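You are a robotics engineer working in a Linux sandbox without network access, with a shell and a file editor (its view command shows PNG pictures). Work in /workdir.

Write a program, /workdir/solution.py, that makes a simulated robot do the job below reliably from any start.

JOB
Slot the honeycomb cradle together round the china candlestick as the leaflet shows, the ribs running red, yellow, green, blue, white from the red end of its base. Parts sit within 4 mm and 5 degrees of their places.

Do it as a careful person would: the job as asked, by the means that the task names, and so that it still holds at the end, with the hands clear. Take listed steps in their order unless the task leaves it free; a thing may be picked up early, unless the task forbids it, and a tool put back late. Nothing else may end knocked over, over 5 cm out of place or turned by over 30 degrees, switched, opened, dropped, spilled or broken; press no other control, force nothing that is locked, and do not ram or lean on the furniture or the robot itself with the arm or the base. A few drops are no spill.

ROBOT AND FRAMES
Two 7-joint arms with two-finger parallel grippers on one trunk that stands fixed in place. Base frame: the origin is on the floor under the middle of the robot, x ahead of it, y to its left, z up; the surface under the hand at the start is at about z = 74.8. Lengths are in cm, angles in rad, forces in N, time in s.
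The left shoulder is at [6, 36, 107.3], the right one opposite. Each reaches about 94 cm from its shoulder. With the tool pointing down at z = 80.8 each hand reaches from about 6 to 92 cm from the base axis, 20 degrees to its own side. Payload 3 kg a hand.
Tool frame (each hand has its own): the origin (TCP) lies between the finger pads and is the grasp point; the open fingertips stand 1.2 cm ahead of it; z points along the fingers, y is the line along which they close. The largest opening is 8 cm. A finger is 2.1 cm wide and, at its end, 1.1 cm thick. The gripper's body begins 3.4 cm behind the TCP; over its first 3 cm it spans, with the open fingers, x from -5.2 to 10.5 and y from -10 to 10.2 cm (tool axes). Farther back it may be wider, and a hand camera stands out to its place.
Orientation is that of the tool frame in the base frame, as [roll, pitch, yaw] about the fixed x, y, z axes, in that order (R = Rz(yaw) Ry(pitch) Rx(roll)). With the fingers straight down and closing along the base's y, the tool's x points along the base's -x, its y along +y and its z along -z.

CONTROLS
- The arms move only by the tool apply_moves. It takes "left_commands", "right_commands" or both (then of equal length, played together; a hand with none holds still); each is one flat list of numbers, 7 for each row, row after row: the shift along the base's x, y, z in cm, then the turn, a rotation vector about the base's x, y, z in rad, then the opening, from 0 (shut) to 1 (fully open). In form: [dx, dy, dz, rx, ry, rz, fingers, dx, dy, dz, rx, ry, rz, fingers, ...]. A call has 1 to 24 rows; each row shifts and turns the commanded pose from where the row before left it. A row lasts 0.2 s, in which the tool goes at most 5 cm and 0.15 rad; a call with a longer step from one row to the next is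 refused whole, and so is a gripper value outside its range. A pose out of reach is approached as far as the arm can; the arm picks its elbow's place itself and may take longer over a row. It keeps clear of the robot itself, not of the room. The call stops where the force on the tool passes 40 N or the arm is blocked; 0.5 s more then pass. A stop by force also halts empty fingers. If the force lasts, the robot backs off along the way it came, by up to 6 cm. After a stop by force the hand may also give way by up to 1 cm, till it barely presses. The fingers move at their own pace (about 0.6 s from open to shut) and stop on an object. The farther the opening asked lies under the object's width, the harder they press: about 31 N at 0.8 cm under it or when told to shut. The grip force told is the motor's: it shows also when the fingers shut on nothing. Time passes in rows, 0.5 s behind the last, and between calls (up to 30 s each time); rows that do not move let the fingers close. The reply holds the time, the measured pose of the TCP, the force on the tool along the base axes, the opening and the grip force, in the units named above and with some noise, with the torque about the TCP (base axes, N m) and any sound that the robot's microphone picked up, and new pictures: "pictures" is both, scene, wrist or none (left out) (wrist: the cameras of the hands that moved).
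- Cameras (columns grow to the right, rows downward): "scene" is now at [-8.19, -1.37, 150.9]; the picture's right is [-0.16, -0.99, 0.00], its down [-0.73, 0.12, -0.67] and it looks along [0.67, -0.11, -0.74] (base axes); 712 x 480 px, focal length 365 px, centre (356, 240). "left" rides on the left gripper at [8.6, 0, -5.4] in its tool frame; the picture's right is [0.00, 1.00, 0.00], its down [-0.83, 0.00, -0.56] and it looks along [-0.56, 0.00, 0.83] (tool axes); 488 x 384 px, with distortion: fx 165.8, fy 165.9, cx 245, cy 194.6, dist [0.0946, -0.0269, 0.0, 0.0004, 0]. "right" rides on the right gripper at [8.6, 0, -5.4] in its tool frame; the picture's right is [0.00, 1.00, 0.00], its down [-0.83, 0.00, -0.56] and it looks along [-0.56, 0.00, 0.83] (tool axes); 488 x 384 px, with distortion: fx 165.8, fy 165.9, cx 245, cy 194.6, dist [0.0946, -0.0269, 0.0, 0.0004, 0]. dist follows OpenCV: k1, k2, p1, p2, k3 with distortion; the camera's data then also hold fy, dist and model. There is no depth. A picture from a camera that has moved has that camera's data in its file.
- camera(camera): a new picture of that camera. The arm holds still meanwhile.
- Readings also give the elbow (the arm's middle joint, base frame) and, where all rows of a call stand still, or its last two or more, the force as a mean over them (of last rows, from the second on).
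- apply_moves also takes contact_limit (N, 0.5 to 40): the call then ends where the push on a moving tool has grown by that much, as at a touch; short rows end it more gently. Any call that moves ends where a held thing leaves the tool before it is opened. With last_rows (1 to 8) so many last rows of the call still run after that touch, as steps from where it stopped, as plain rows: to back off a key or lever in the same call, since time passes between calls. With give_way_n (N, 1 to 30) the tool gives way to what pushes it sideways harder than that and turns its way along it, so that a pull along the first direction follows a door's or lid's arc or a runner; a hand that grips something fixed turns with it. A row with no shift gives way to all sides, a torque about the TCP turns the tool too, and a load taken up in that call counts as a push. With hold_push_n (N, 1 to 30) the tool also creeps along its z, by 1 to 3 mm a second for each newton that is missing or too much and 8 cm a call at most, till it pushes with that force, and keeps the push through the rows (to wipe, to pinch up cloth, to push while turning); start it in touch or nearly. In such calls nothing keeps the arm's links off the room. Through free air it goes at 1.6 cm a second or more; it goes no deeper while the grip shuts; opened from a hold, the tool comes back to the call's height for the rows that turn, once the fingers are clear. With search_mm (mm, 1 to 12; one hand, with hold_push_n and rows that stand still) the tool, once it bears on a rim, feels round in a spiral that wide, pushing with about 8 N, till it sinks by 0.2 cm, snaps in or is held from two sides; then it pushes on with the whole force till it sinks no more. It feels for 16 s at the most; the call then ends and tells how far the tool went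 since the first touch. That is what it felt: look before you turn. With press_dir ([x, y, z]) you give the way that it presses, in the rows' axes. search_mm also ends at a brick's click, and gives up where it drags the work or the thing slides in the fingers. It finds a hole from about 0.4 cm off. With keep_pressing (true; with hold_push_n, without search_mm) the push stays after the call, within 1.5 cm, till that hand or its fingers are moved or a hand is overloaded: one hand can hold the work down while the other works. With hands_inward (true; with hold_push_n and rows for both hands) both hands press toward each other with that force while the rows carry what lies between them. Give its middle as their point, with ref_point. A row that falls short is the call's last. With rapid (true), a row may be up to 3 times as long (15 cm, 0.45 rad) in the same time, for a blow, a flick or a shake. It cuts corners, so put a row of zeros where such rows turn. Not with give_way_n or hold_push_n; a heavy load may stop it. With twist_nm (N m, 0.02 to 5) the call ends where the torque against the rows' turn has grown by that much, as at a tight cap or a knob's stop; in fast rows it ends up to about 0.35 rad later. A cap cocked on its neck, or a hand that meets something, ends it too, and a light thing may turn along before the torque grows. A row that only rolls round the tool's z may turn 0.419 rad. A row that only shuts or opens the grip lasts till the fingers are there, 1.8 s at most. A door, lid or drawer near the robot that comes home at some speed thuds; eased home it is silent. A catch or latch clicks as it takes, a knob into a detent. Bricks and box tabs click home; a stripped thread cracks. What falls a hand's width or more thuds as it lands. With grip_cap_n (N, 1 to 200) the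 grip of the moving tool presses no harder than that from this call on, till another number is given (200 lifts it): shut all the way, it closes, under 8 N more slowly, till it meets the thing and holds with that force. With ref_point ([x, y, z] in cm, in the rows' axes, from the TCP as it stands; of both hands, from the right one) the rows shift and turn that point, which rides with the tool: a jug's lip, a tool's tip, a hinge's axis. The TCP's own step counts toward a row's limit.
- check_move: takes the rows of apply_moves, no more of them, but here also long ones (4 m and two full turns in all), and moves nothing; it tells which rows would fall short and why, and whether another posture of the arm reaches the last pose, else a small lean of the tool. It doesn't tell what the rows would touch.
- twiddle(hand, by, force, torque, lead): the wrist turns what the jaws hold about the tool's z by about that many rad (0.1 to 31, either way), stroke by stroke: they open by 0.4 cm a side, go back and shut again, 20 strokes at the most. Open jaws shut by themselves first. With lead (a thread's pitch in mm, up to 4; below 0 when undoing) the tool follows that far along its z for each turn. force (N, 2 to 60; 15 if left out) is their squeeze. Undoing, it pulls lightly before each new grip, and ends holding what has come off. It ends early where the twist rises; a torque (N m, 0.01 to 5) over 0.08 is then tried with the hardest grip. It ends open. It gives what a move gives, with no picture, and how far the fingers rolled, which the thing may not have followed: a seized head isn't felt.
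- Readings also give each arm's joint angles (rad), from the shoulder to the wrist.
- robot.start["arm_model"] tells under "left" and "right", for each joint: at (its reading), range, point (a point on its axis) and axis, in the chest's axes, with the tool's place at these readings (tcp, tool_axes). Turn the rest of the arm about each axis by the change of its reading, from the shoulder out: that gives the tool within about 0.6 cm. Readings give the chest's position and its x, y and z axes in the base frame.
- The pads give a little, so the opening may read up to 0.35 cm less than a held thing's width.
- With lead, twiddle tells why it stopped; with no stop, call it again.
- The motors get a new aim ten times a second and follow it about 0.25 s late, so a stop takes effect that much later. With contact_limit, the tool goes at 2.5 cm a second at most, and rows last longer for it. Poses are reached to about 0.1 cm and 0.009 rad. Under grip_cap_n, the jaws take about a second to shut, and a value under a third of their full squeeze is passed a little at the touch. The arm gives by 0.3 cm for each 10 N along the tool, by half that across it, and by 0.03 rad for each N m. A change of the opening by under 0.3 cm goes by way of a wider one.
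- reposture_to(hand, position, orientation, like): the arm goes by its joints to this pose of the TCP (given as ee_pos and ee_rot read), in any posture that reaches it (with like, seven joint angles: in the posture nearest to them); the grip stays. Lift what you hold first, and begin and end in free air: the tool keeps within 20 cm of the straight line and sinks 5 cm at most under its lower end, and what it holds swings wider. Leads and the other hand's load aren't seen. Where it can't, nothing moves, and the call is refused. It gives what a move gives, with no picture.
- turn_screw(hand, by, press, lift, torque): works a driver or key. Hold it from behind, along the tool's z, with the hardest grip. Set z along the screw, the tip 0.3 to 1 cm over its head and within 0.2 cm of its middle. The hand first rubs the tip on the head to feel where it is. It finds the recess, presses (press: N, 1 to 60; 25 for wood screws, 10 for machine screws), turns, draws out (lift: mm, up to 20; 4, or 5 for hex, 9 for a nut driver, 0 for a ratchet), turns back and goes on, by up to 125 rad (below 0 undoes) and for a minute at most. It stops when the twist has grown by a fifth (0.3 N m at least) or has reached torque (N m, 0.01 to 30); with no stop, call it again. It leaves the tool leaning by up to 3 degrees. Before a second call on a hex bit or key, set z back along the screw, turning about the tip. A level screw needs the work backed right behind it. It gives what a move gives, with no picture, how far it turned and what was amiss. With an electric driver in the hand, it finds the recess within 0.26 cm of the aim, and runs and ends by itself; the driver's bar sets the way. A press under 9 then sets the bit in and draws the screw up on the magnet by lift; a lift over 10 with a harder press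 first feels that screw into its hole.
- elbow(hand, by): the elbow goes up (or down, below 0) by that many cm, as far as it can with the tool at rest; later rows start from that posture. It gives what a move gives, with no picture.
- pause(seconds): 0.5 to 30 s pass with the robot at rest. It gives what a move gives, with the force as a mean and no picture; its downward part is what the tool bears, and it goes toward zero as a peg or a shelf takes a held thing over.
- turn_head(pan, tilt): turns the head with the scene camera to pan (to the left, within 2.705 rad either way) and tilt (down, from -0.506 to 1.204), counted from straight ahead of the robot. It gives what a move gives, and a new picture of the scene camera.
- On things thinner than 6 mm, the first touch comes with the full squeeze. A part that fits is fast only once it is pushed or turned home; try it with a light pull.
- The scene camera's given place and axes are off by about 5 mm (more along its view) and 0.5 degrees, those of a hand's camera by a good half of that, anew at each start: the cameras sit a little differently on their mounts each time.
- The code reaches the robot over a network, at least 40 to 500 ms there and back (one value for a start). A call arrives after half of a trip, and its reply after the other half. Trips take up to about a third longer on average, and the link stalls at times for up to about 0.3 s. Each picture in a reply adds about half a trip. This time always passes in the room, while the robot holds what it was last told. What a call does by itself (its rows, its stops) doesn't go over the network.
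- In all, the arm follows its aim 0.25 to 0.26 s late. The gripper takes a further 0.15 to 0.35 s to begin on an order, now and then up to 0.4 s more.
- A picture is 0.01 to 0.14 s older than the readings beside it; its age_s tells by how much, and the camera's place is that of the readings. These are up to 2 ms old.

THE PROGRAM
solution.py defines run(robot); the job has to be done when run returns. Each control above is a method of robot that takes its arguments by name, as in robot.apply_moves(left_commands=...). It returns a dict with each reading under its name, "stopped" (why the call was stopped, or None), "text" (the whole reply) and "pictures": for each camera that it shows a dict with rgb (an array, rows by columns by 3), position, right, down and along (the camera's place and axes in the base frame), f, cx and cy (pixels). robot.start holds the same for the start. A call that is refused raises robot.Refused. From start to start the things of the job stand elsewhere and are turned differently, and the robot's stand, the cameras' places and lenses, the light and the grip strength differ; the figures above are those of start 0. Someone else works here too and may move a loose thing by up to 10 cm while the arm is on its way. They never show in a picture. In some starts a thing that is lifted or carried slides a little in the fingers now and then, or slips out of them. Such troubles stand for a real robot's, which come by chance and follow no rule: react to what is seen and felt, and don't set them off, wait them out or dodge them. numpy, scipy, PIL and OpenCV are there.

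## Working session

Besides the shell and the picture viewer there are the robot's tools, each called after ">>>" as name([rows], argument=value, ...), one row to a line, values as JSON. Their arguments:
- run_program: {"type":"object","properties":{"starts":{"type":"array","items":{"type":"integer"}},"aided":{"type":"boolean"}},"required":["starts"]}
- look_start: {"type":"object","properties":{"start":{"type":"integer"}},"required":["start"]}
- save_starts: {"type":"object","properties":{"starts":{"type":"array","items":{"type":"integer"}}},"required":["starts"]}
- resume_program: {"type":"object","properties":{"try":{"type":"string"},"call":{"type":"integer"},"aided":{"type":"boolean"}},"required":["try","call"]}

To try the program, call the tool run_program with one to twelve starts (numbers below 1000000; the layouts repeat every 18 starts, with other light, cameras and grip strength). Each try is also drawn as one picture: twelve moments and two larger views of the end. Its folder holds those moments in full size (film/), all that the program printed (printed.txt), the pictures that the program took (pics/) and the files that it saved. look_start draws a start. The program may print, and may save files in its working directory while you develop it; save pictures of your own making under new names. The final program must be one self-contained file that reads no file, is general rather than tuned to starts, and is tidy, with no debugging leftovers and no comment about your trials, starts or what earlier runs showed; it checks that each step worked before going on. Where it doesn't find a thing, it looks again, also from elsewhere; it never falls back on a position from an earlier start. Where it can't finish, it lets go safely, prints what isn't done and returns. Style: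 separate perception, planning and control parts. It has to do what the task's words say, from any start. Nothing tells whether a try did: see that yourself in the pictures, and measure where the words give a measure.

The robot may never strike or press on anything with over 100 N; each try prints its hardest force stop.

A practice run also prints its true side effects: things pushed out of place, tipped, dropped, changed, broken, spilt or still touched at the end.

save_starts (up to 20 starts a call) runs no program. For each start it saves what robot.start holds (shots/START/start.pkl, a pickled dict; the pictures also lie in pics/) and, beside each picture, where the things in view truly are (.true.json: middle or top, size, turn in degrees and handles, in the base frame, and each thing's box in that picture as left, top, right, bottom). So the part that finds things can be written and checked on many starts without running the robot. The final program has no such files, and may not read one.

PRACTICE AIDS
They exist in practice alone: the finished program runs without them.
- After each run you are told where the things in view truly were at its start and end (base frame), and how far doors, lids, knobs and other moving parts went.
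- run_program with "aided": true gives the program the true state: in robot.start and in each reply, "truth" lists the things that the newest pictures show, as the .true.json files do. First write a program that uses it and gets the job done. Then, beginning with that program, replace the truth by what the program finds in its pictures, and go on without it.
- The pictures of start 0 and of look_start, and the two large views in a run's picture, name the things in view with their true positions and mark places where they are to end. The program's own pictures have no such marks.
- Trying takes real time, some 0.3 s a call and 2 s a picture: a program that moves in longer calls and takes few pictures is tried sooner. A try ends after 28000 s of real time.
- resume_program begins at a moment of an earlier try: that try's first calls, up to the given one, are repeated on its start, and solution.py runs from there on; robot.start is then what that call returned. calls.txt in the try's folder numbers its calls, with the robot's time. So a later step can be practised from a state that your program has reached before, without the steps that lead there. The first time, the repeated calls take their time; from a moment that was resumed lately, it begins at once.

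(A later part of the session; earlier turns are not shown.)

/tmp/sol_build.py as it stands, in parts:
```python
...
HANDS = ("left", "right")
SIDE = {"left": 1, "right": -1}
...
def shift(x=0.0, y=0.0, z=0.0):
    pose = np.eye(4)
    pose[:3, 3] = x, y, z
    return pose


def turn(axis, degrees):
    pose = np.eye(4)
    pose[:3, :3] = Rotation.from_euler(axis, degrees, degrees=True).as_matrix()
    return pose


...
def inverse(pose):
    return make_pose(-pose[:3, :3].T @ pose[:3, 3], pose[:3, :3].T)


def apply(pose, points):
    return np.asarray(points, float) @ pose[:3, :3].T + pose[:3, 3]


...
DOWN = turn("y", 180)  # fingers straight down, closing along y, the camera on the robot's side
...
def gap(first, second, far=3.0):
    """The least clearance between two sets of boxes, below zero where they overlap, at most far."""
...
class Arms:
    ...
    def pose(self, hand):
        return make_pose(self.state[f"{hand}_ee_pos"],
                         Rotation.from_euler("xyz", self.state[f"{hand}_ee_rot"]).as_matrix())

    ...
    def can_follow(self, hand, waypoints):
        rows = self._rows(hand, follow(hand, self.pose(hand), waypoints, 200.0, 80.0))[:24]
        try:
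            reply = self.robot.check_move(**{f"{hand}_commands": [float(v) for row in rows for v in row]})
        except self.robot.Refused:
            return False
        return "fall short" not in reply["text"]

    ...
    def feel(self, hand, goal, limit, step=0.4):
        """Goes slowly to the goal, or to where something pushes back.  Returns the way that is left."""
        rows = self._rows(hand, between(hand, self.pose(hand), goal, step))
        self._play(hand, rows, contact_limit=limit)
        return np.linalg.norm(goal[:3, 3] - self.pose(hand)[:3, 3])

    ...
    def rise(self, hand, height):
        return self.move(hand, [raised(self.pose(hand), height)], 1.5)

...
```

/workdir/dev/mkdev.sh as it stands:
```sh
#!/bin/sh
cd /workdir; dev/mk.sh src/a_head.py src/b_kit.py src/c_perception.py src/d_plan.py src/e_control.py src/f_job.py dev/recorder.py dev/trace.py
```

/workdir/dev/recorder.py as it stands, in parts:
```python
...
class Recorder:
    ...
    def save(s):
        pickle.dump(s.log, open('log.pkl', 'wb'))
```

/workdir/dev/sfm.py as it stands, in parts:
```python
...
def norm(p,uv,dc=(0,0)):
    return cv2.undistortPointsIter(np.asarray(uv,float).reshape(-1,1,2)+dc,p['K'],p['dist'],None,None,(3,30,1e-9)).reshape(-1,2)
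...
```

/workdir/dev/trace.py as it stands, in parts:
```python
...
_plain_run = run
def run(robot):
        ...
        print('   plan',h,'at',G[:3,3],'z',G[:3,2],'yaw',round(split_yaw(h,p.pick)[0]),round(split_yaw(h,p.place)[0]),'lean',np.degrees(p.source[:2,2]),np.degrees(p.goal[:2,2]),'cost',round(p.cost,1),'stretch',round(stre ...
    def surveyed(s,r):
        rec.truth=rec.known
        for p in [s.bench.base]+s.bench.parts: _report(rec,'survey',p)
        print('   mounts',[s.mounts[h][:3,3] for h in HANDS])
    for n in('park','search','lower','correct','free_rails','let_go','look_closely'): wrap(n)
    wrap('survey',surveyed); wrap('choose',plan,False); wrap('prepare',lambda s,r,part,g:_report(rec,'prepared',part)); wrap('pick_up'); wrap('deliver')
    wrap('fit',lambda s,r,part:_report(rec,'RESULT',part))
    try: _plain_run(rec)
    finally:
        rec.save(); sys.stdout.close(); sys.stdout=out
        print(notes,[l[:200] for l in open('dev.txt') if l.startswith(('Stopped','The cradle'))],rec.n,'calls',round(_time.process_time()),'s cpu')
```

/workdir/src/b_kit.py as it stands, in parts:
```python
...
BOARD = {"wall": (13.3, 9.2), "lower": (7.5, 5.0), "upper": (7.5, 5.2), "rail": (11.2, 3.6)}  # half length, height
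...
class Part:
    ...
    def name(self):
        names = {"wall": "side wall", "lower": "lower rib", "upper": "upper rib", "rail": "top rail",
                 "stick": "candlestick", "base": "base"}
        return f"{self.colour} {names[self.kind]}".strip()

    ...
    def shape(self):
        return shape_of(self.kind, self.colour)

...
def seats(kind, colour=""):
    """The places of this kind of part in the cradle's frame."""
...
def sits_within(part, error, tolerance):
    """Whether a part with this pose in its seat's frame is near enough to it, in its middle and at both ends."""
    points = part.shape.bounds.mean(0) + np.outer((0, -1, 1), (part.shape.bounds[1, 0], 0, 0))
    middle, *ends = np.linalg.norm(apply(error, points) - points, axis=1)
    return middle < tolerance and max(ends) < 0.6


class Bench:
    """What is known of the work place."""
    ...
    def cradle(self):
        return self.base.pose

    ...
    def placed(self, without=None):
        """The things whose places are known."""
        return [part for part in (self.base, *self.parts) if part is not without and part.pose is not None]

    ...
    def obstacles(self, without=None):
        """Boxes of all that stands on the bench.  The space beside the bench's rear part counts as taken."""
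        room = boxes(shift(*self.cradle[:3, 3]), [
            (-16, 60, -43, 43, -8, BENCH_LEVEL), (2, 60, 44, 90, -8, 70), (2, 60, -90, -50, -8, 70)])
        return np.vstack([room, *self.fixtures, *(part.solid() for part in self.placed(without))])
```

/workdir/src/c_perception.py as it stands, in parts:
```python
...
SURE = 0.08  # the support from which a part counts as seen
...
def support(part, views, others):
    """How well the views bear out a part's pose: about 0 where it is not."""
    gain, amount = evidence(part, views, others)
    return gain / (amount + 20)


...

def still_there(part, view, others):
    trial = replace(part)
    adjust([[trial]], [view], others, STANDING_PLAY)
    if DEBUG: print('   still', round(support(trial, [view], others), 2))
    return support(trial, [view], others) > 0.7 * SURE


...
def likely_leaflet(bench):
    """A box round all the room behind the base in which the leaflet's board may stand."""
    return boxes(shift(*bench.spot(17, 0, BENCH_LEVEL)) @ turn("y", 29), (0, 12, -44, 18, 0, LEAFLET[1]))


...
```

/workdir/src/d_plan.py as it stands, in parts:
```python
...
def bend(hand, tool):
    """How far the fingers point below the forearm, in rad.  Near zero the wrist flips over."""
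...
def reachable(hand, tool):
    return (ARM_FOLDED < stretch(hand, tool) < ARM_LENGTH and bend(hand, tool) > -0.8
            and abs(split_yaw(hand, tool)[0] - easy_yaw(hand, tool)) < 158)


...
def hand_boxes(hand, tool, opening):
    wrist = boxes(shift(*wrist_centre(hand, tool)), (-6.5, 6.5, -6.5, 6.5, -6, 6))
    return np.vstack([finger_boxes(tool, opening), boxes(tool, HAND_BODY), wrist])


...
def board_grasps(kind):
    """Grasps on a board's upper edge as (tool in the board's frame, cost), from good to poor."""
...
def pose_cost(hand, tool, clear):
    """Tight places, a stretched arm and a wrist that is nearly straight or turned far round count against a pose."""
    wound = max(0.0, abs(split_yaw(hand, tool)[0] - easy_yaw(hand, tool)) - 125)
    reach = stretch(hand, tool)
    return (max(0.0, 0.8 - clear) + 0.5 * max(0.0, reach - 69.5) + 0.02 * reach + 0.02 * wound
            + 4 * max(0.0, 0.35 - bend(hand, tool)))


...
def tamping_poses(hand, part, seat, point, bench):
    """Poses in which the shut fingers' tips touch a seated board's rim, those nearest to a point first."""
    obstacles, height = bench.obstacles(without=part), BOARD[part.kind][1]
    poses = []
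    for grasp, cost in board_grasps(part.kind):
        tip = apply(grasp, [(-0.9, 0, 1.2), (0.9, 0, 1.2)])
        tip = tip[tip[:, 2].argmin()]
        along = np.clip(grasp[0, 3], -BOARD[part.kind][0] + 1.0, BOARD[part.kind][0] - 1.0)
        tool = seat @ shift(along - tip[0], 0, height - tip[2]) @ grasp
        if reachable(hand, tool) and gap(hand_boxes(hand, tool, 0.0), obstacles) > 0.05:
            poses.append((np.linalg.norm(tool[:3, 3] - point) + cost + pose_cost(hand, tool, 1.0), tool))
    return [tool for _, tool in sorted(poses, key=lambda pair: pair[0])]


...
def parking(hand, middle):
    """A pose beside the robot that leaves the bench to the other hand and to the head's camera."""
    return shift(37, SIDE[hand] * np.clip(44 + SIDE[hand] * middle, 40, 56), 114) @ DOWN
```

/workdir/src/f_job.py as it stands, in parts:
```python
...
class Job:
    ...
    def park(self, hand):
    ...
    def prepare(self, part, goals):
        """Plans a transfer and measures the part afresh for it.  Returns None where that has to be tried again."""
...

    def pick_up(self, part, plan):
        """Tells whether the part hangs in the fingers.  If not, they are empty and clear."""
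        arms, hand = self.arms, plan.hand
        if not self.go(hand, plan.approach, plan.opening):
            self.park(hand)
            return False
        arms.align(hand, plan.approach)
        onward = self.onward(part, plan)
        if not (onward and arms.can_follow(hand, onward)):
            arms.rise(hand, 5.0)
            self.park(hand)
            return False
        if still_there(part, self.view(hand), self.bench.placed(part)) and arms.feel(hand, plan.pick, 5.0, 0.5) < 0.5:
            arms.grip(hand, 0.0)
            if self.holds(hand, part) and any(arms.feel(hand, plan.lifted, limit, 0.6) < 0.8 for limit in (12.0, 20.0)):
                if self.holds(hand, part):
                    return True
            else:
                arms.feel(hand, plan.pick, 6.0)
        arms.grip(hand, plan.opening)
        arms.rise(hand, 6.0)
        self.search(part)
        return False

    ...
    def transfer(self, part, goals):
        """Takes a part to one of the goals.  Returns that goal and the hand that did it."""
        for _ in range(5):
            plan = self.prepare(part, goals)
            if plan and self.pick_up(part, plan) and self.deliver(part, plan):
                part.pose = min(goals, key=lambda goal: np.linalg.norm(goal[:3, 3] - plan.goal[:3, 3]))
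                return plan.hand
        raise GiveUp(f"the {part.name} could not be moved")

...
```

```bash
cd /workdir; grep -v "^  #" runs/009_start3/dev.txt | cut -c1-200
```

```text
lowerness [[-24. -90. -49. -38. -26.]
 [ 23.  69.  31.  36.  29.]]
799 836 foot [ 81.67 -14.55  74.  ] normal [ 0.87  0.08 -0.49] span 36.77264654980529 ends [80.21  1.94 74.  ] [ 83.45 -34.69  74.  ]
   survey base true off [-0.02 -0.03  0.  ] yaw -90.0 -90.0 tilt 0 
   survey side wall true off [-0.09 -0.09 -0.06] yaw -90.0 90.1 tilt 0 
   survey side wall true off [-0.06 -0.05  0.15] yaw -90.0 89.9 tilt 0 
   survey red lower rib true off [ 0.01 -0.04  0.04] yaw 0.0 0.3 tilt 0 
   survey yellow lower rib true off [ 0.02 -0.05  0.25] yaw 0.0 -0.1 tilt 0 
   survey green lower rib true off [-0.01 -0.05  0.06] yaw 0.0 0.2 tilt 0 
   survey blue lower rib true off [ 0.01 -0.05  0.07] yaw 0.0 0.1 tilt 0 
   survey white lower rib true off [-0.04  0.02 -0.04] yaw 0.0 0.1 tilt 0 
   survey candlestick true off [-0.    0.01  0.03] yaw -9.0 -90.0 tilt 90 
   survey red upper rib true off [-0.01 -0.05  0.11] yaw 0.0 0.0 tilt 0 
   survey yellow upper rib true off [-0.01 -0.    0.15] yaw 0.0 0.2 tilt 0 
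   survey green upper rib true off [-0.03 -0.01  0.06] yaw 0.0 0.0 tilt 0 
   survey blue upper rib true off [-0.01 -0.03  0.14] yaw 0.0 -0.0 tilt 0 
   survey white upper rib true off [-0.02 -0.05  0.11] yaw 0.0 0.1 tilt 0 
   survey top rail true off [-0.02  0.03  0.07] yaw -174.0 5.5 tilt 0 
   survey top rail true off [-0.02 -0.06  0.14] yaw 74.0 74.6 tilt 0 
   mounts [array([ 8.51,  0.25, -5.51]), array([ 8.58, -0.14, -5.11])]
===== fit ['side wall']
   plan left at [2.25 0.   8.95] z [-0.  0. -1.] yaw -90 -90 lean [ 0.41 -0.  ] [0.26 0.02] cost 4.1 stretch 61.4 49.1 bend 0.83 0.61
   prepared side wall true off [-0.   -0.06 -0.03] yaw -90.0 90.2 tilt 0 
   still 0.07
   seat side wall [ 0.12  0.03 -0.25] [ 0.21 -0.15  0.16] 0.2
   RESULT side wall true off [-0.04 -0.03 -0.02] yaw -90.0 -90.0 tilt 0 
===== fit ['side wall']
   plan left at [2.25 0.   8.4 ] z [-0.  0. -1.] yaw -90 -90 lean [-0.43  0.06] [0.26 0.02] cost 3.0 stretch 64.1 57.6 bend 0.87 0.75
   prepared side wall true off [-0.05 -0.03  0.25] yaw -90.0 90.0 tilt 0 
   still 0.13
   seat side wall [ 0.01  0.02 -0.26] [-0.03 -0.13  0.03] 0.19
   RESULT side wall true off [0.06 0.06 0.02] yaw -90.0 -90.0 tilt 0 
===== fit ['red lower rib']
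   plan left at [7.25 0.   4.9 ] z [-0.47  0.   -0.88] yaw 0 0 lean [ 0.14 -0.2 ] [0.26 0.02] cost 8.1 stretch 60.7 66.5 bend 1.25 1.41
   prepared red lower rib true off [ 0.06 -0.03  0.06] yaw 0.0 0.3 tilt 0 
   still 0.21
   seat red lower rib [ 0.13  0.11 -0.46] [-0.03 -1.39 -0.  ] 0.18
===== correct ['red lower rib']
   seat red lower rib [ 0.1   0.1  -0.41] [-0.01 -1.46  0.13] 0.17
===== correct ['red lower rib']
   seat red lower rib [ 0.11  0.1  -0.46] [-0.04 -1.4   0.13] 0.16
===== correct ['red lower rib']
   seat red lower rib [-0.03  0.14 -0.24] [ 0.02 -0.17 -0.08] 0.17
   RESULT red lower rib true off [-0.02  0.07  0.  ] yaw 0.0 0.0 tilt 0 
===== fit ['yellow lower rib']
   check right hand would fall short: row 8, 9 (row 8: the arm would meet the other arm; short by 5.0 cm and 0.0 rad; another posture of the arm reaches the last pose)
   check right hand would fall short: row 6, 7 (row 6: the arm would meet the other arm; short by 4.7 cm and 0.0 rad; another posture of the arm reaches the last pose)
   plan right at [-7.25  0.    5.1 ] z [ 0.77  0.   -0.64] yaw 180 180 lean [-0.17  0.58] [0.26 0.02] cost 12.6 stretch 70.1 45.1 bend 0.51 -0.4
   prepared yellow lower rib true off [0.01 0.01 0.22] yaw 0.0 0.0 tilt 0 
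   still 0.18
   seat yellow lower rib [ 0.14 -0.01 -0.19] [ 0.01 -1.45  0.15] 0.2
   RESULT yellow lower rib true off [ 0.07 -0.03  0.  ] yaw 0.0 0.0 tilt 0 
===== fit ['green lower rib']
   plan right at [-7.25  0.    4.2 ] z [ 0.47  0.   -0.88] yaw 180 180 lean [0.15 0.16] [0.26 0.02] cost 7.5 stretch 60.0 44.0 bend 0.37 -0.05
   prepared green lower rib true off [ 0.04 -0.01  0.08] yaw 0.0 -0.0 tilt 0 
   still 0.22
   seat green lower rib [-0.09 -0.23 -0.21] [-0.02 -0.18 -0.1 ] 0.18
   RESULT green lower rib true off [-0.13 -0.23  0.  ] yaw 0.0 0.0 tilt 0 
===== fit ['blue lower rib']
   check right hand would fall short: row 6, 7, 8, 9, 10 (row 6: the arm would meet the other arm; short by 3.0 cm and 0.0 rad; another posture of the arm reaches the la
   check right hand would fall short: row 6 (row 6: the arm would meet the other arm; short by 3.0 cm and 0.0 rad; another posture of the arm reaches the last pose)
   check right hand would fall short: row 2, 6, 7 (row 2: the arm would meet the other arm; short by 1.5 cm and 0.017 rad; another posture of the arm reaches the last po
   check right hand would fall short: row 2, 6, 7 (row 2: the arm would meet the other arm; short by 1.5 cm and 0.017 rad; another posture of the arm reaches the last po
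   check right hand would fall short: row 8 (row 8: the arm would meet the other arm; short by 2.6 cm and 0.0 rad; another posture of the arm reaches the last pose)
   plan left at [7.25 0.   5.1 ] z [-0.47  0.   -0.88] yaw 0 -180 lean [-0.1  -1.26] [0.26 0.02] cost 10.2 stretch 60.0 46.2 bend 1.24 0.03
   prepared blue lower rib true off [-0.   -0.13  0.08] yaw 0.0 0.1 tilt 0 
   still 0.2
   seat blue lower rib [-0.    0.01 -0.24] [ 0.   -1.32  0.17] 0.17
   RESULT blue lower rib true off [-0.14 -0.03 -0.  ] yaw -180.0 0.0 tilt 0 
===== fit ['white lower rib']
   plan right at [-7.25  0.    4.2 ] z [ 0.47  0.   -0.88] yaw 180 0 lean [ 0.14 -0.88] [0.26 0.02] cost 7.5 stretch 65.4 66.9 bend 0.53 1.41
   prepared white lower rib true off [ 0.02 -0.03 -0.06] yaw 0.0 0.0 tilt 0 
   still 0.21
   seat white lower rib [ 0.25  0.07 -0.32] [ 0.   -1.4   0.06] 0.21
===== correct ['white lower rib']
   seat white lower rib [ 0.23  0.07 -0.28] [-0.01 -1.6   0.22] 0.19
   RESULT white lower rib true off [-0.04  0.07 -0.  ] yaw -180.0 0.0 tilt 0 
===== fit ['candlestick']
   plan right at [0.7 0.  0.5] z [-0.  0. -1.] yaw 90 90 lean [-0.    0.57] [0.26 0.02] cost 2.3 stretch 57.8 54.9 bend 0.65 0.65
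   prepared candlestick true off [-0.    0.07  0.04] yaw -9.0 -90.1 tilt 90 
   still 0.14
   seat candlestick [ 0.17 -0.01  0.06] [0.   0.44 0.29] 0.15
   RESULT candlestick true off [-0.04 -0.23 -0.1 ] yaw -13.0 -90.0 tilt 90 
===== fit ['red upper rib']
   plan right at [0.   0.   4.95] z [-0.  0. -1.] yaw 180 180 lean [ 0.04 -0.2 ] [0.26 0.02] cost 3.6 stretch 43.5 60.7 bend 0.39 0.85
   prepared red upper rib true off [ 0.01 -0.03  0.14] yaw 0.0 -0.1 tilt 0 
   still 0.2
   seat red upper rib [-0.17 -0.01 -0.2 ] [ 0.08  0.4  -0.22] 0.18
   RESULT red upper rib true off [-0.05 -0.03  0.  ] yaw 0.0 0.0 tilt 0 
===== fit ['yellow upper rib']
   plan right at [0.   0.   4.95] z [ 0.  0. -1.] yaw 0 0 lean [-0.2   0.54] [0.26 0.02] cost 3.6 stretch 42.2 57.8 bend 0.37 0.79
   prepared yellow upper rib true off [-0.05  0.    0.12] yaw 0.0 0.3 tilt 0 
   still 0.16
   seat yellow upper rib [ 0.03  0.07 -0.21] [ 0.05 -0.39 -0.03] 0.19
   RESULT yellow upper rib true off [-0.05  0.07  0.  ] yaw 0.0 0.0 tilt 0 
===== fit ['green upper rib']
   plan right at [0.   0.   4.95] z [ 0.  0. -1.] yaw 0 0 lean [-0.02  1.54] [0.26 0.02] cost 3.3 stretch 43.0 55.1 bend 0.39 0.73
   prepared green upper rib true off [0.03 0.07 0.13] yaw 0.0 -0.1 tilt 0 
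   still 0.15
   seat green upper rib [ 0.13 -0.05 -0.13] [-0.04  0.71  0.  ] 0.2
   RESULT green upper rib true off [ 0.15 -0.03  0.  ] yaw 0.0 0.0 tilt 0 
===== fit ['blue upper rib']
   plan right at [0.   0.   4.95] z [-0.  0. -1.] yaw 180 180 lean [ -0.15 -10.45] [0.26 0.02] cost 5.7 stretch 43.3 52.7 bend 0.33 0.69
   prepared blue upper rib true off [-0.01 -0.07  0.19] yaw 0.0 0.1 tilt 0 
   still 0.15
   seat blue upper rib [-0.01 -0.03 -0.24] [0.08 0.   0.03] 0.18
   RESULT blue upper rib true off [ 0.04 -0.03 -0.  ] yaw 0.0 0.0 tilt 0 
===== fit ['white upper rib']
   plan right at [0.  0.  4.4] z [ 0.  0. -1.] yaw 0 0 lean [-0.12  0.47] [0.26 0.02] cost 1.9 stretch 42.6 50.5 bend 0.36 0.64
   prepared white upper rib true off [-0.06 -0.02  0.14] yaw 0.0 0.0 tilt 0 
   still 0.17
   seat white upper rib [ 0.11 -0.08 -0.13] [-0.01 -0.46 -0.19] 0.2
   RESULT white upper rib true off [ 0.04 -0.03 -0.  ] yaw 0.0 0.0 tilt 0 
===== fit ['top rail']
   plan left at [-5.5  0.   3.5] z [ 0.17  0.   -0.98] yaw -174 -90 lean [-0.18  0.19] [0.26 0.02] cost 7.5 stretch 38.8 58.0 bend 0.03 0.95
   prepared top rail true off [-0.09 -0.01  0.13] yaw -174.0 5.6 tilt 0 
   still 0.15
   seat top rail [-0.05  0.03 -0.29] [-0.01 -0.09  0.15] 0.17
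   RESULT top rail true off [ 0.04 -0.03 -0.01] yaw -90.0 -90.0 tilt 0 
===== fit ['top rail']
   plan left at [10.6   0.    3.35] z [-0.57  0.   -0.82] yaw -105 -90 lean [ 0.24 -0.29] [0.26 0.02] cost 8.7 stretch 68.2 48.1 bend 0.95 0.38
   prepared top rail true off [-0.03 -0.15  0.18] yaw 74.0 74.4 tilt 0 
   still 0.07
   seat top rail [ 0.07 -0.01 -0.02] [ 0.04 -1.73  0.23] 0.16
   RESULT top rail true off [ 0.04 -0.14  0.01] yaw 90.0 -90.0 tilt 0 
The cradle stands round the candlestick.
```

View /workdir/runs/009_start3/film.png

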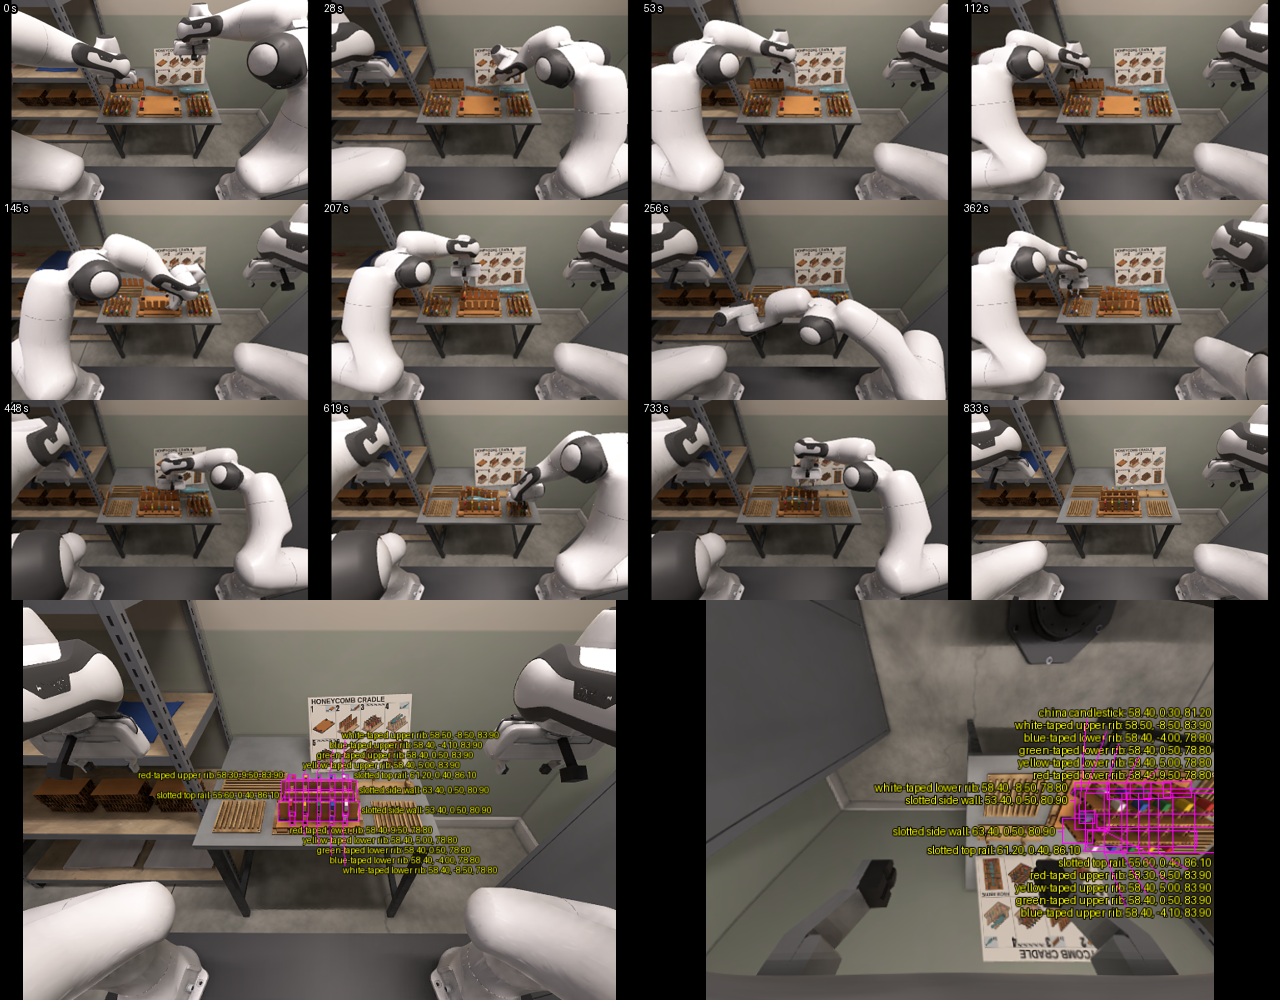

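```bash
cd /workdir; awk '/===== correct/{c++} c==1' runs/009_start3/dev.txt | head -22 | cut -c1-190; grep  "seat\|still\|RESULT\|check\|REF\|REPOS\|FAIL" runs/009_start16/dev.txt | cut -c1-150;  awk '/===== correct .*candle/{c++} c==1' runs/009_start16/dev.txt | head -16 | cut -c1-190
```

```text
===== correct ['red lower rib']
  #154 225.7 l look_closely n5 [63.85, 5.5, 88.99] F [-0.14, -0.6, 0.31] [0.0, 0.02, 0.0] w 8.0 0.0 q [0.3 0.9 0.2 1.1 0.1 1.7 0.4] 
  #157 227.7 l look_closely n5 [64.05, 13.8, 88.96] F [0.14, 0.59, -0.07] [0.04, 0.04, -0.01] w 8.0 0.0 q [0.2 0.8 0.2 1.3 0.1 1.6 0.3] 
   seat red lower rib [ 0.1   0.1  -0.41] [-0.01 -1.46  0.13] 0.17
   still 0.07
   seat side wall [ 0.05  0.05 -0.24] [0.02 0.16 0.16] 0.22
   RESULT side wall true off [ 0.04 -0.08 -0.01] yaw -90.0 -90.0 tilt 0 
   still 0.06
   seat side wall [ 0.09 -0.06 -0.2 ] [0.08 0.16 0.19] 0.22
   RESULT side wall true off [-0.06 -0.08  0.05] yaw -90.0 -90.0 tilt 0 
   still 0.19
   seat red lower rib [ 0.13  0.13 -0.34] [ 0.02 -1.15 -0.21] 0.16
   seat red lower rib [ 0.24  0.12 -0.46] [ 0.05 -1.32 -0.26] 0.16
   seat red lower rib [ 0.09  0.14 -0.29] [ 0.05 -0.42 -0.02] 0.16
   RESULT red lower rib true off [0.05 0.13 0.04] yaw 0.0 0.0 tilt 0 
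   still 0.21
   seat yellow lower rib [ 0.07 -0.1  -0.17] [ 0.04 -1.05 -0.11] 0.2
   RESULT yellow lower rib true off [-0.05 -0.07  0.03] yaw 0.0 0.0 tilt 0 
   still 0.2
   seat green lower rib [ 0.16  0.14 -0.32] [ 0.04 -0.94 -0.2 ] 0.17
   seat green lower rib [ 0.09  0.14 -0.21] [ 0.05 -0.18 -0.06] 0.17
   RESULT green lower rib true off [0.05 0.13 0.02] yaw 0.0 0.0 tilt 0 
   still 0.23
   seat blue lower rib [ 0.11 -0.08 -0.2 ] [ 0.02 -0.29 -0.04] 0.19
   RESULT blue lower rib true off [ 0.05 -0.07  0.01] yaw 180.0 0.0 tilt 0 
   still 0.25
   seat white lower rib [-0.04  0.05 -0.2 ] [ 0.02 -0.99  0.22] 0.19
   RESULT white lower rib true off [-0.05  0.13  0.  ] yaw -180.0 0.0 tilt 0 
   still 0.08
   seat candlestick [ 0.44 -0.01  0.1 ] [0.   0.86 0.37] 0.14
   seat candlestick [ 0.11 -0.04  0.17] [-0.   -1.5   0.13] 0.15
   RESULT candlestick true off [-0.06 -0.08 -0.08] yaw -179.0 -90.0 tilt 90 
   still 0.17
   seat red upper rib [ 0.05  0.05 -0.08] [-0.04 -0.2   0.13] 0.17
   RESULT red upper rib true off [0.02 0.12 0.04] yaw 0.0 0.0 tilt 0 
   still 0.2
   seat yellow upper rib [-0.09  0.09 -0.06] [ 0.12 -0.05  0.11] 0.16
   RESULT yellow upper rib true off [-0.08  0.02  0.03] yaw 0.0 0.0 tilt 0 
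   still 0.19
   seat green upper rib [ 0.07  0.13 -0.27] [ 0.  -0.   0.2] 0.17
   RESULT green upper rib true off [0.02 0.12 0.02] yaw 0.0 0.0 tilt 0 
   still 0.11
   seat blue upper rib [-0.01 -0.11 -0.34] [-0.01  0.07 -0.06] 0.16
   RESULT blue upper rib true off [ 0.02 -0.08  0.01] yaw 0.0 0.0 tilt 0 
   still 0.14
   seat white upper rib [-0.02  0.06 -0.3 ] [-0.05 -0.19  0.11] 0.16
   RESULT white upper rib true off [-0.08  0.02  0.  ] yaw 0.0 0.0 tilt 0 
   still 0.24
   seat top rail [ 0.08 -0.   -0.08] [-0.02  0.1  -0.03] 0.21
   RESULT top rail true off [ 0.01 -0.09  0.01] yaw -90.0 -90.0 tilt 0 
   still 0.16
   seat top rail [-0.11  0.01 -0.12] [-0.09 -0.77 -0.14] 0.2
   RESULT top rail true off [ 0.01 -0.19  0.04] yaw -90.0 -90.0 tilt 0 
===== correct ['candlestick']
  #339 563.9 r correct n24 [67.15, -10.39, 90.43] F [0.4, -0.2, -0.5] [0.04, 0.0, 0.03] w 0.0 30.8 q [-0.1  0.6  0.6  1.7 -0.3  0.9  1.6] 
  #340 565.8 r correct n6 [68.21, -13.1, 88.34] F [-0.5, -0.8, 0.4] [0.02, -0.02, 0.01] w 0.0 30.8 q [ 0.1  0.6  0.3  1.8 -0.2  0.8  2.1] 
  #341 567.1 r correct n3 [68.35, -13.25, 88.23] F [-0.05, -0.07, 0.29] [0.03, -0.02, 0.03] w 0.0 31.0 q [ 0.1  0.6  0.2  1.8 -0.2  0.8  2. ] 
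  #342 569.8 r correct n9 [68.4, -13.3, 83.15] F [-0.3, 0.3, 0.0] [0.01, 0.02, 0.01] w 0.0 31.3 q [ 0.3  0.7  0.1  1.8 -0.1  0.7  2. ] 
  #343 572.4 r correct n8 [68.43, -12.0, 83.22] F [0.2, -0.5, -0.4] [0.02, 0.01, 0.0] w 0.0 31.2 q [ 0.3  0.7  0.1  1.7 -0.1  0.7  2. ] stopped in row 8 (right hand): the force on the tool c
  #344 573.7 r correct n3 [68.3, -13.21, 83.2] F [-0.5, 0.0, -0.3] [0.02, 0.01, -0.02] w 0.0 31.1 q [ 0.3  0.7  0.   1.8 -0.   0.7  1.9] 
  #345 575.5 r correct n5 [68.26, -13.2, 89.17] F [0.5, 0.4, -0.1] [-0.01, 0.01, 0.0] w 0.0 31.0 q [ 0.3  0.6  0.   1.8 -0.   0.8  1.9] 
  #347 579.4 r look_closely n9 [75.14, -4.06, 88.97] F [0.29, 0.0, 0.17] [0.0, 0.0, -0.01] w 8.01 0.1 q [0.1 1.1 0.4 1.  0.3 1.3 1.3] 
  #350 582.0 r look_closely n5 [66.99, -4.06, 89.09] F [-0.61, 0.04, -0.55] [-0.01, -0.01, 0.0] w 8.01 0.0 q [0.  0.8 0.4 1.5 0.4 1.  1.2] 
   seat candlestick [ 0.11 -0.04  0.17] [-0.   -1.5   0.13] 0.15
   RESULT candlestick true off [-0.06 -0.08 -0.08] yaw -179.0 -90.0 tilt 90 
===== fit ['red upper rib']
   plan right at [0.   0.   4.95] z [ 0.  0. -1.] yaw 0 0 lean [-0.1   0.35] [0.32 0.1 ] cost 3.9 stretch 53.2 68.6 bend 0.57 1.08
  #354 591.9 r look_closely n16 [71.07, -23.31, 84.42] F [0.25, -0.26, 0.27] [0.03, -0.03, -0.01] w 8.01 0.1 q [-0.1  1.   0.3  1.2  0.1  1.5  0.6] 
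  #357 594.6 r look_closely n5 [71.16, -31.84, 84.7] F [-0.01, -0.38, 0.31] [0.04, 0.01, 0.02] w 8.01 0.0 q [-0.2  1.   0.3  1.2  0.1  1.5  0.5] 
```

```bash
cd /workdir; python3 - <<'E'
s=open('src/d_plan.py').read()
old=s[s.index("    for grasp, cost in board_grasps(part.kind):\n        tip ="):s.index("        if reachable(hand, tool) and gap(hand_boxes(hand, tool, 0.0)")]
new='''    for grasp, cost in board_grasps(part.kind):
        tip = apply(grasp, [(x, 0, 1.2) for x in np.linspace(-0.9, 0.9, 7)])
        tool = seat @ shift(z=height - tip[np.abs(tip[:, 0]) < half, 2].min()) @ grasp
'''
s=s.replace(old,new).replace("obstacles, height = bench.obstacles(without=part), BOARD[part.kind][1]\n    poses = []","obstacles, (half, height), poses = bench.obstacles(without=part), BOARD[part.kind], []")
s=s.replace("40, 56), 114) @ DOWN","40, 56), 117) @ DOWN")
s=s.replace('''    """Tight places, a stretched arm and a wrist that is nearly straight or turned far round count against a pose."""''','''    """What counts against a pose: little room, an arm stretched or reaching across, a wrist straight or wound up."""''')
s=s.replace("+ 4 * max(0.0, 0.35 - bend(hand, tool)))","+ 3 * max(0.0, 0.35 - bend(hand, tool)) + 0.12 * max(0.0, -SIDE[hand] * tool[1, 3] - 10))")
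open('src/d_plan.py','w').write(s)

s=open('src/b_kit.py').read()
old=s[s.index("    middle, *ends = np.linalg.norm"):s.index("    return middle < tolerance")]
new='''    moves = np.maximum(apply(error, points) - points, (-np.inf, -np.inf, 0.0))  # nothing sinks into its seat
    middle, *ends = np.linalg.norm(moves, axis=1)
'''
s=s.replace(old,new)
open('src/b_kit.py','w').write(s)

s=open('src/f_job.py').read()
s=s.replace('''    def pick_up(self, part, plan):
        """Tells whether the part hangs in the fingers.  If not, they are empty and clear."""''','''    def pick_up(self, part, plan, least_support):
        """Tells whether the part hangs in the fingers.  If not, they are empty and clear."""''')
s=s.replace('''        if not (onward and arms.can_follow(hand, onward)):
            arms.rise(hand, 5.0)
            self.park(hand)
            return False
        if still_there(part, self.view(hand), self.bench.placed(part)) and arms.feel(hand, plan.pick, 5.0, 0.5) < 0.5:
''','''        if not (onward and arms.can_follow(hand, onward)
                and support_near(part, self.view(hand), self.bench.placed(part)) > least_support):
            arms.rise(hand, 5.0)
            self.park(hand)
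            return False
        if arms.feel(hand, plan.pick, 5.0, 0.5) < 0.5:
''')
s=s.replace('''        for _ in range(5):
            plan = self.prepare(part, goals)
            if plan and self.pick_up(part, plan) and''','''        for attempt in range(6):
            plan = self.prepare(part, goals)
            if plan and self.pick_up(part, plan, 0.7 * SURE / (1 + attempt)) and''')
open('src/f_job.py','w').write(s)

s=open('src/c_perception.py').read()
s=s.replace('''def still_there(part, view, others):
''','''def support_near(part, view, others):
    """How well one view bears out that the part still stands about where it did."""
''').replace("    return support(trial, [view], others) > 0.7 * SURE","    return support(trial, [view], others)")
open('src/c_perception.py','w').write(s)

s=open('dev/trace.py').read()
s=s.replace("    try: _plain_run(rec)","""    cases=[]; plain_view=Job.view
    def view(self,hand):
        v=plain_view(self,hand); v.index=len(rec.log)-1; v.hand=hand; return v
    Job.view=view
    pp=lambda p:(p.kind,p.colour,p.pose.copy())
    vv=lambda vs:[(v.index,v.hand,v.camera.copy(),v.tool.copy()) for v in vs]
    G=globals(); f1,f2,f3=seat_error,support_near,settle
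    def g1(part,seat,views,others): cases.append(('seat',(part.kind,part.colour,seat.copy()),vv(views),[pp(o) for o in others])); return f1(part,seat,views,others)
    def g2(part,view,others): cases.append(('still',pp(part),vv([view]),[pp(o) for o in others])); return f2(part,view,others)
    def g3(part,views,others,*a):
        if rec.tag!='prepare': return f3(part,views,others,*a)
        cases.append(('settle',pp(part),vv(views),[pp(o) for o in others])); r=f3(part,views,others,*a); print('   settle',round(r,2)); return r
    G.update(seat_error=g1,support_near=g2,settle=g3)
    try: _plain_run(rec)""").replace("rec.save();","rec.save(); pickle.dump(cases,open('cases.pkl','wb'));")
open('dev/trace.py','w').write(s)
E
cat > dev/t3.py <<'E'
import sys,time; sys.path.insert(0,'/workdir/dev')
from util import *
from sol import *
for bx,by in ((58.3,.5),(68.3,-14.5),(43.3,.5),(68.3,.5)):
    B=Bench(Part('base',pose=shift(bx,by,76.3)@turn('z',-90))); B.fixtures=[likely_leaflet(B)]; n={}; out=[]
    for p in B.parts:
        k=n[p.kind]=n.get(p.kind,-1)+1
        p.pose=B.cradle@seats(p.kind,p.colour)[k if p.kind in('wall','rail') else 0]
        if p.kind=='stick': continue
        ends=apply(p.pose,p.shape.bounds*(1,0,0))
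        out.append((p.name[:9],[[ (lambda L:round(apply(inverse(p.pose),L[0][:3,3])[0],1) if L else None)(tamping_poses(h,p,p.pose,e,B)) for e in ends] for h in HANDS]))
    print(bx,by,out)
E
python3 dev/t3.py; dev/mkdev.sh
```

```text
58.3 0.5 [('side wall', [[-11.4, 11.4], [-11.4, 11.4]]), ('side wall', [[-11.4, 11.4], [-11.4, 11.4]]), ('red lower', [[-7.2, 7.2], [-7.2, 7.2]]), ('yellow lo', [[-7.2, 7.2], [-7.2, 7.2]]), ('green low', [[-7.2, 7.2], [-7.2, 7.2]]), ('blue lowe', [[-7.2, 7.2], [-7.2, 7.2]]), ('white low', [[-7.2, 7.2], [-7.2, 7.2]]), ('red upper', [[-7.2, 4.5], [-7.2, 4.5]]), ('yellow up', [[-7.2, 4.5], [-7.2, 4.5]]), ('green upp', [[-7.2, 4.5], [-7.2, 4.5]]), ('blue uppe', [[-7.2, 4.5], [-7.2, 4.5]]), ('white upp', [[-7.2, 4.5], [-7.2, 4.5]]), ('top rail', [[-10.6, 10.6], [-10.6, 10.6]]), ('top rail', [[-10.6, 10.6], [-10.6, 10.6]])]
68.3 -14.5 [('side wall', [[-11.4, -6.8], [-11.4, 11.4]]), ('side wall', [[-11.4, 2.2], [-11.4, 11.4]]), ('red lower', [[-7.2, -7.2], [-7.2, 7.2]]), ('yellow lo', [[-7.2, -7.2], [-7.2, 7.2]]), ('green low', [[-7.2, -7.2], [-7.2, 7.2]]), ('blue lowe', [[-7.2, -7.2], [-7.2, 7.2]]), ('white low', [[-7.2, -7.2], [-7.2, 7.2]]), ('red upper', [[-7.2, 4.5], [-7.2, 4.5]]), ('yellow up', [[-7.2, 0.0], [-7.2, 4.5]]), ('green upp', [[-7.2, -4.5], [-7.2, 4.5]]), ('blue uppe', [[-7.2, -4.5], [-7.2, 4.5]]), ('white upp', [[-7.2, -4.5], [-7.2, 4.5]]), ('top rail', [[-10.6, -5.5], [-10.6, 10.6]]), ('top rail', [[-10.6, 2.6], [-10.6, 10.6]])]
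43.3 0.5 [('side wall', [[-11.4, 11.4], [-11.4, 11.4]]), ('side wall', [[-11.4, 11.4], [-11.4, 11.4]]), ('red lower', [[-7.2, 7.2], [-7.2, 7.2]]), ('yellow lo', [[-7.2, 7.2], [-7.2, 7.2]]), ('green low', [[-7.2, 7.2], [-7.2, 7.2]]), ('blue lowe', [[-7.2, 7.2], [-7.2, 7.2]]), ('white low', [[-7.2, 7.2], [-7.2, 7.2]]), ('red upper', [[-7.2, 4.5], [-7.2, 4.5]]), ('yellow up', [[-7.2, 4.5], [-7.2, 4.5]]), ('green upp', [[-7.2, 4.5], [-7.2, 4.5]]), ('blue uppe', [[-7.2, 4.5], [-7.2, 4.5]]), ('white upp', [[-7.2, 4.5], [-7.2, 4.5]]), ('top rail', [[-10.6, 10.6], [-10.6, 10.6]]), ('top rail', [[-10.6, 10.6], [-10.6, 10.6]])]
68.3 0.5 [('side wall', [[-11.4, 6.8], [-6.8, 11.4]]), ('side wall', [[-11.4, 11.4], [-11.4, 11.4]]), ('red lower', [[-7.2, 7.2], [-7.2, -7.2]]), ('yellow lo', [[-7.2, 7.2], [-7.2, -7.2]]), ('green low', [[-7.2, -7.2], [-7.2, -7.2]]), ('blue lowe', [[-7.2, -7.2], [-7.2, 7.2]]), ('white low', [[-7.2, -7.2], [-7.2, 7.2]]), ('red upper', [[-7.2, 4.5], [-7.2, 0.0]]), ('yellow up', [[-7.2, 4.5], [-7.2, 4.5]]), ('green upp', [[-7.2, 4.5], [-7.2, 4.5]]), ('blue uppe', [[-7.2, 4.5], [-7.2, 4.5]]), ('white upp', [[-7.2, 0.0], [-7.2, 4.5]]), ('top rail', [[-10.6, 8.0], [-8.0, 10.6]]), ('top rail', [[-10.6, 10.6], [-10.6, 10.6]])]
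```

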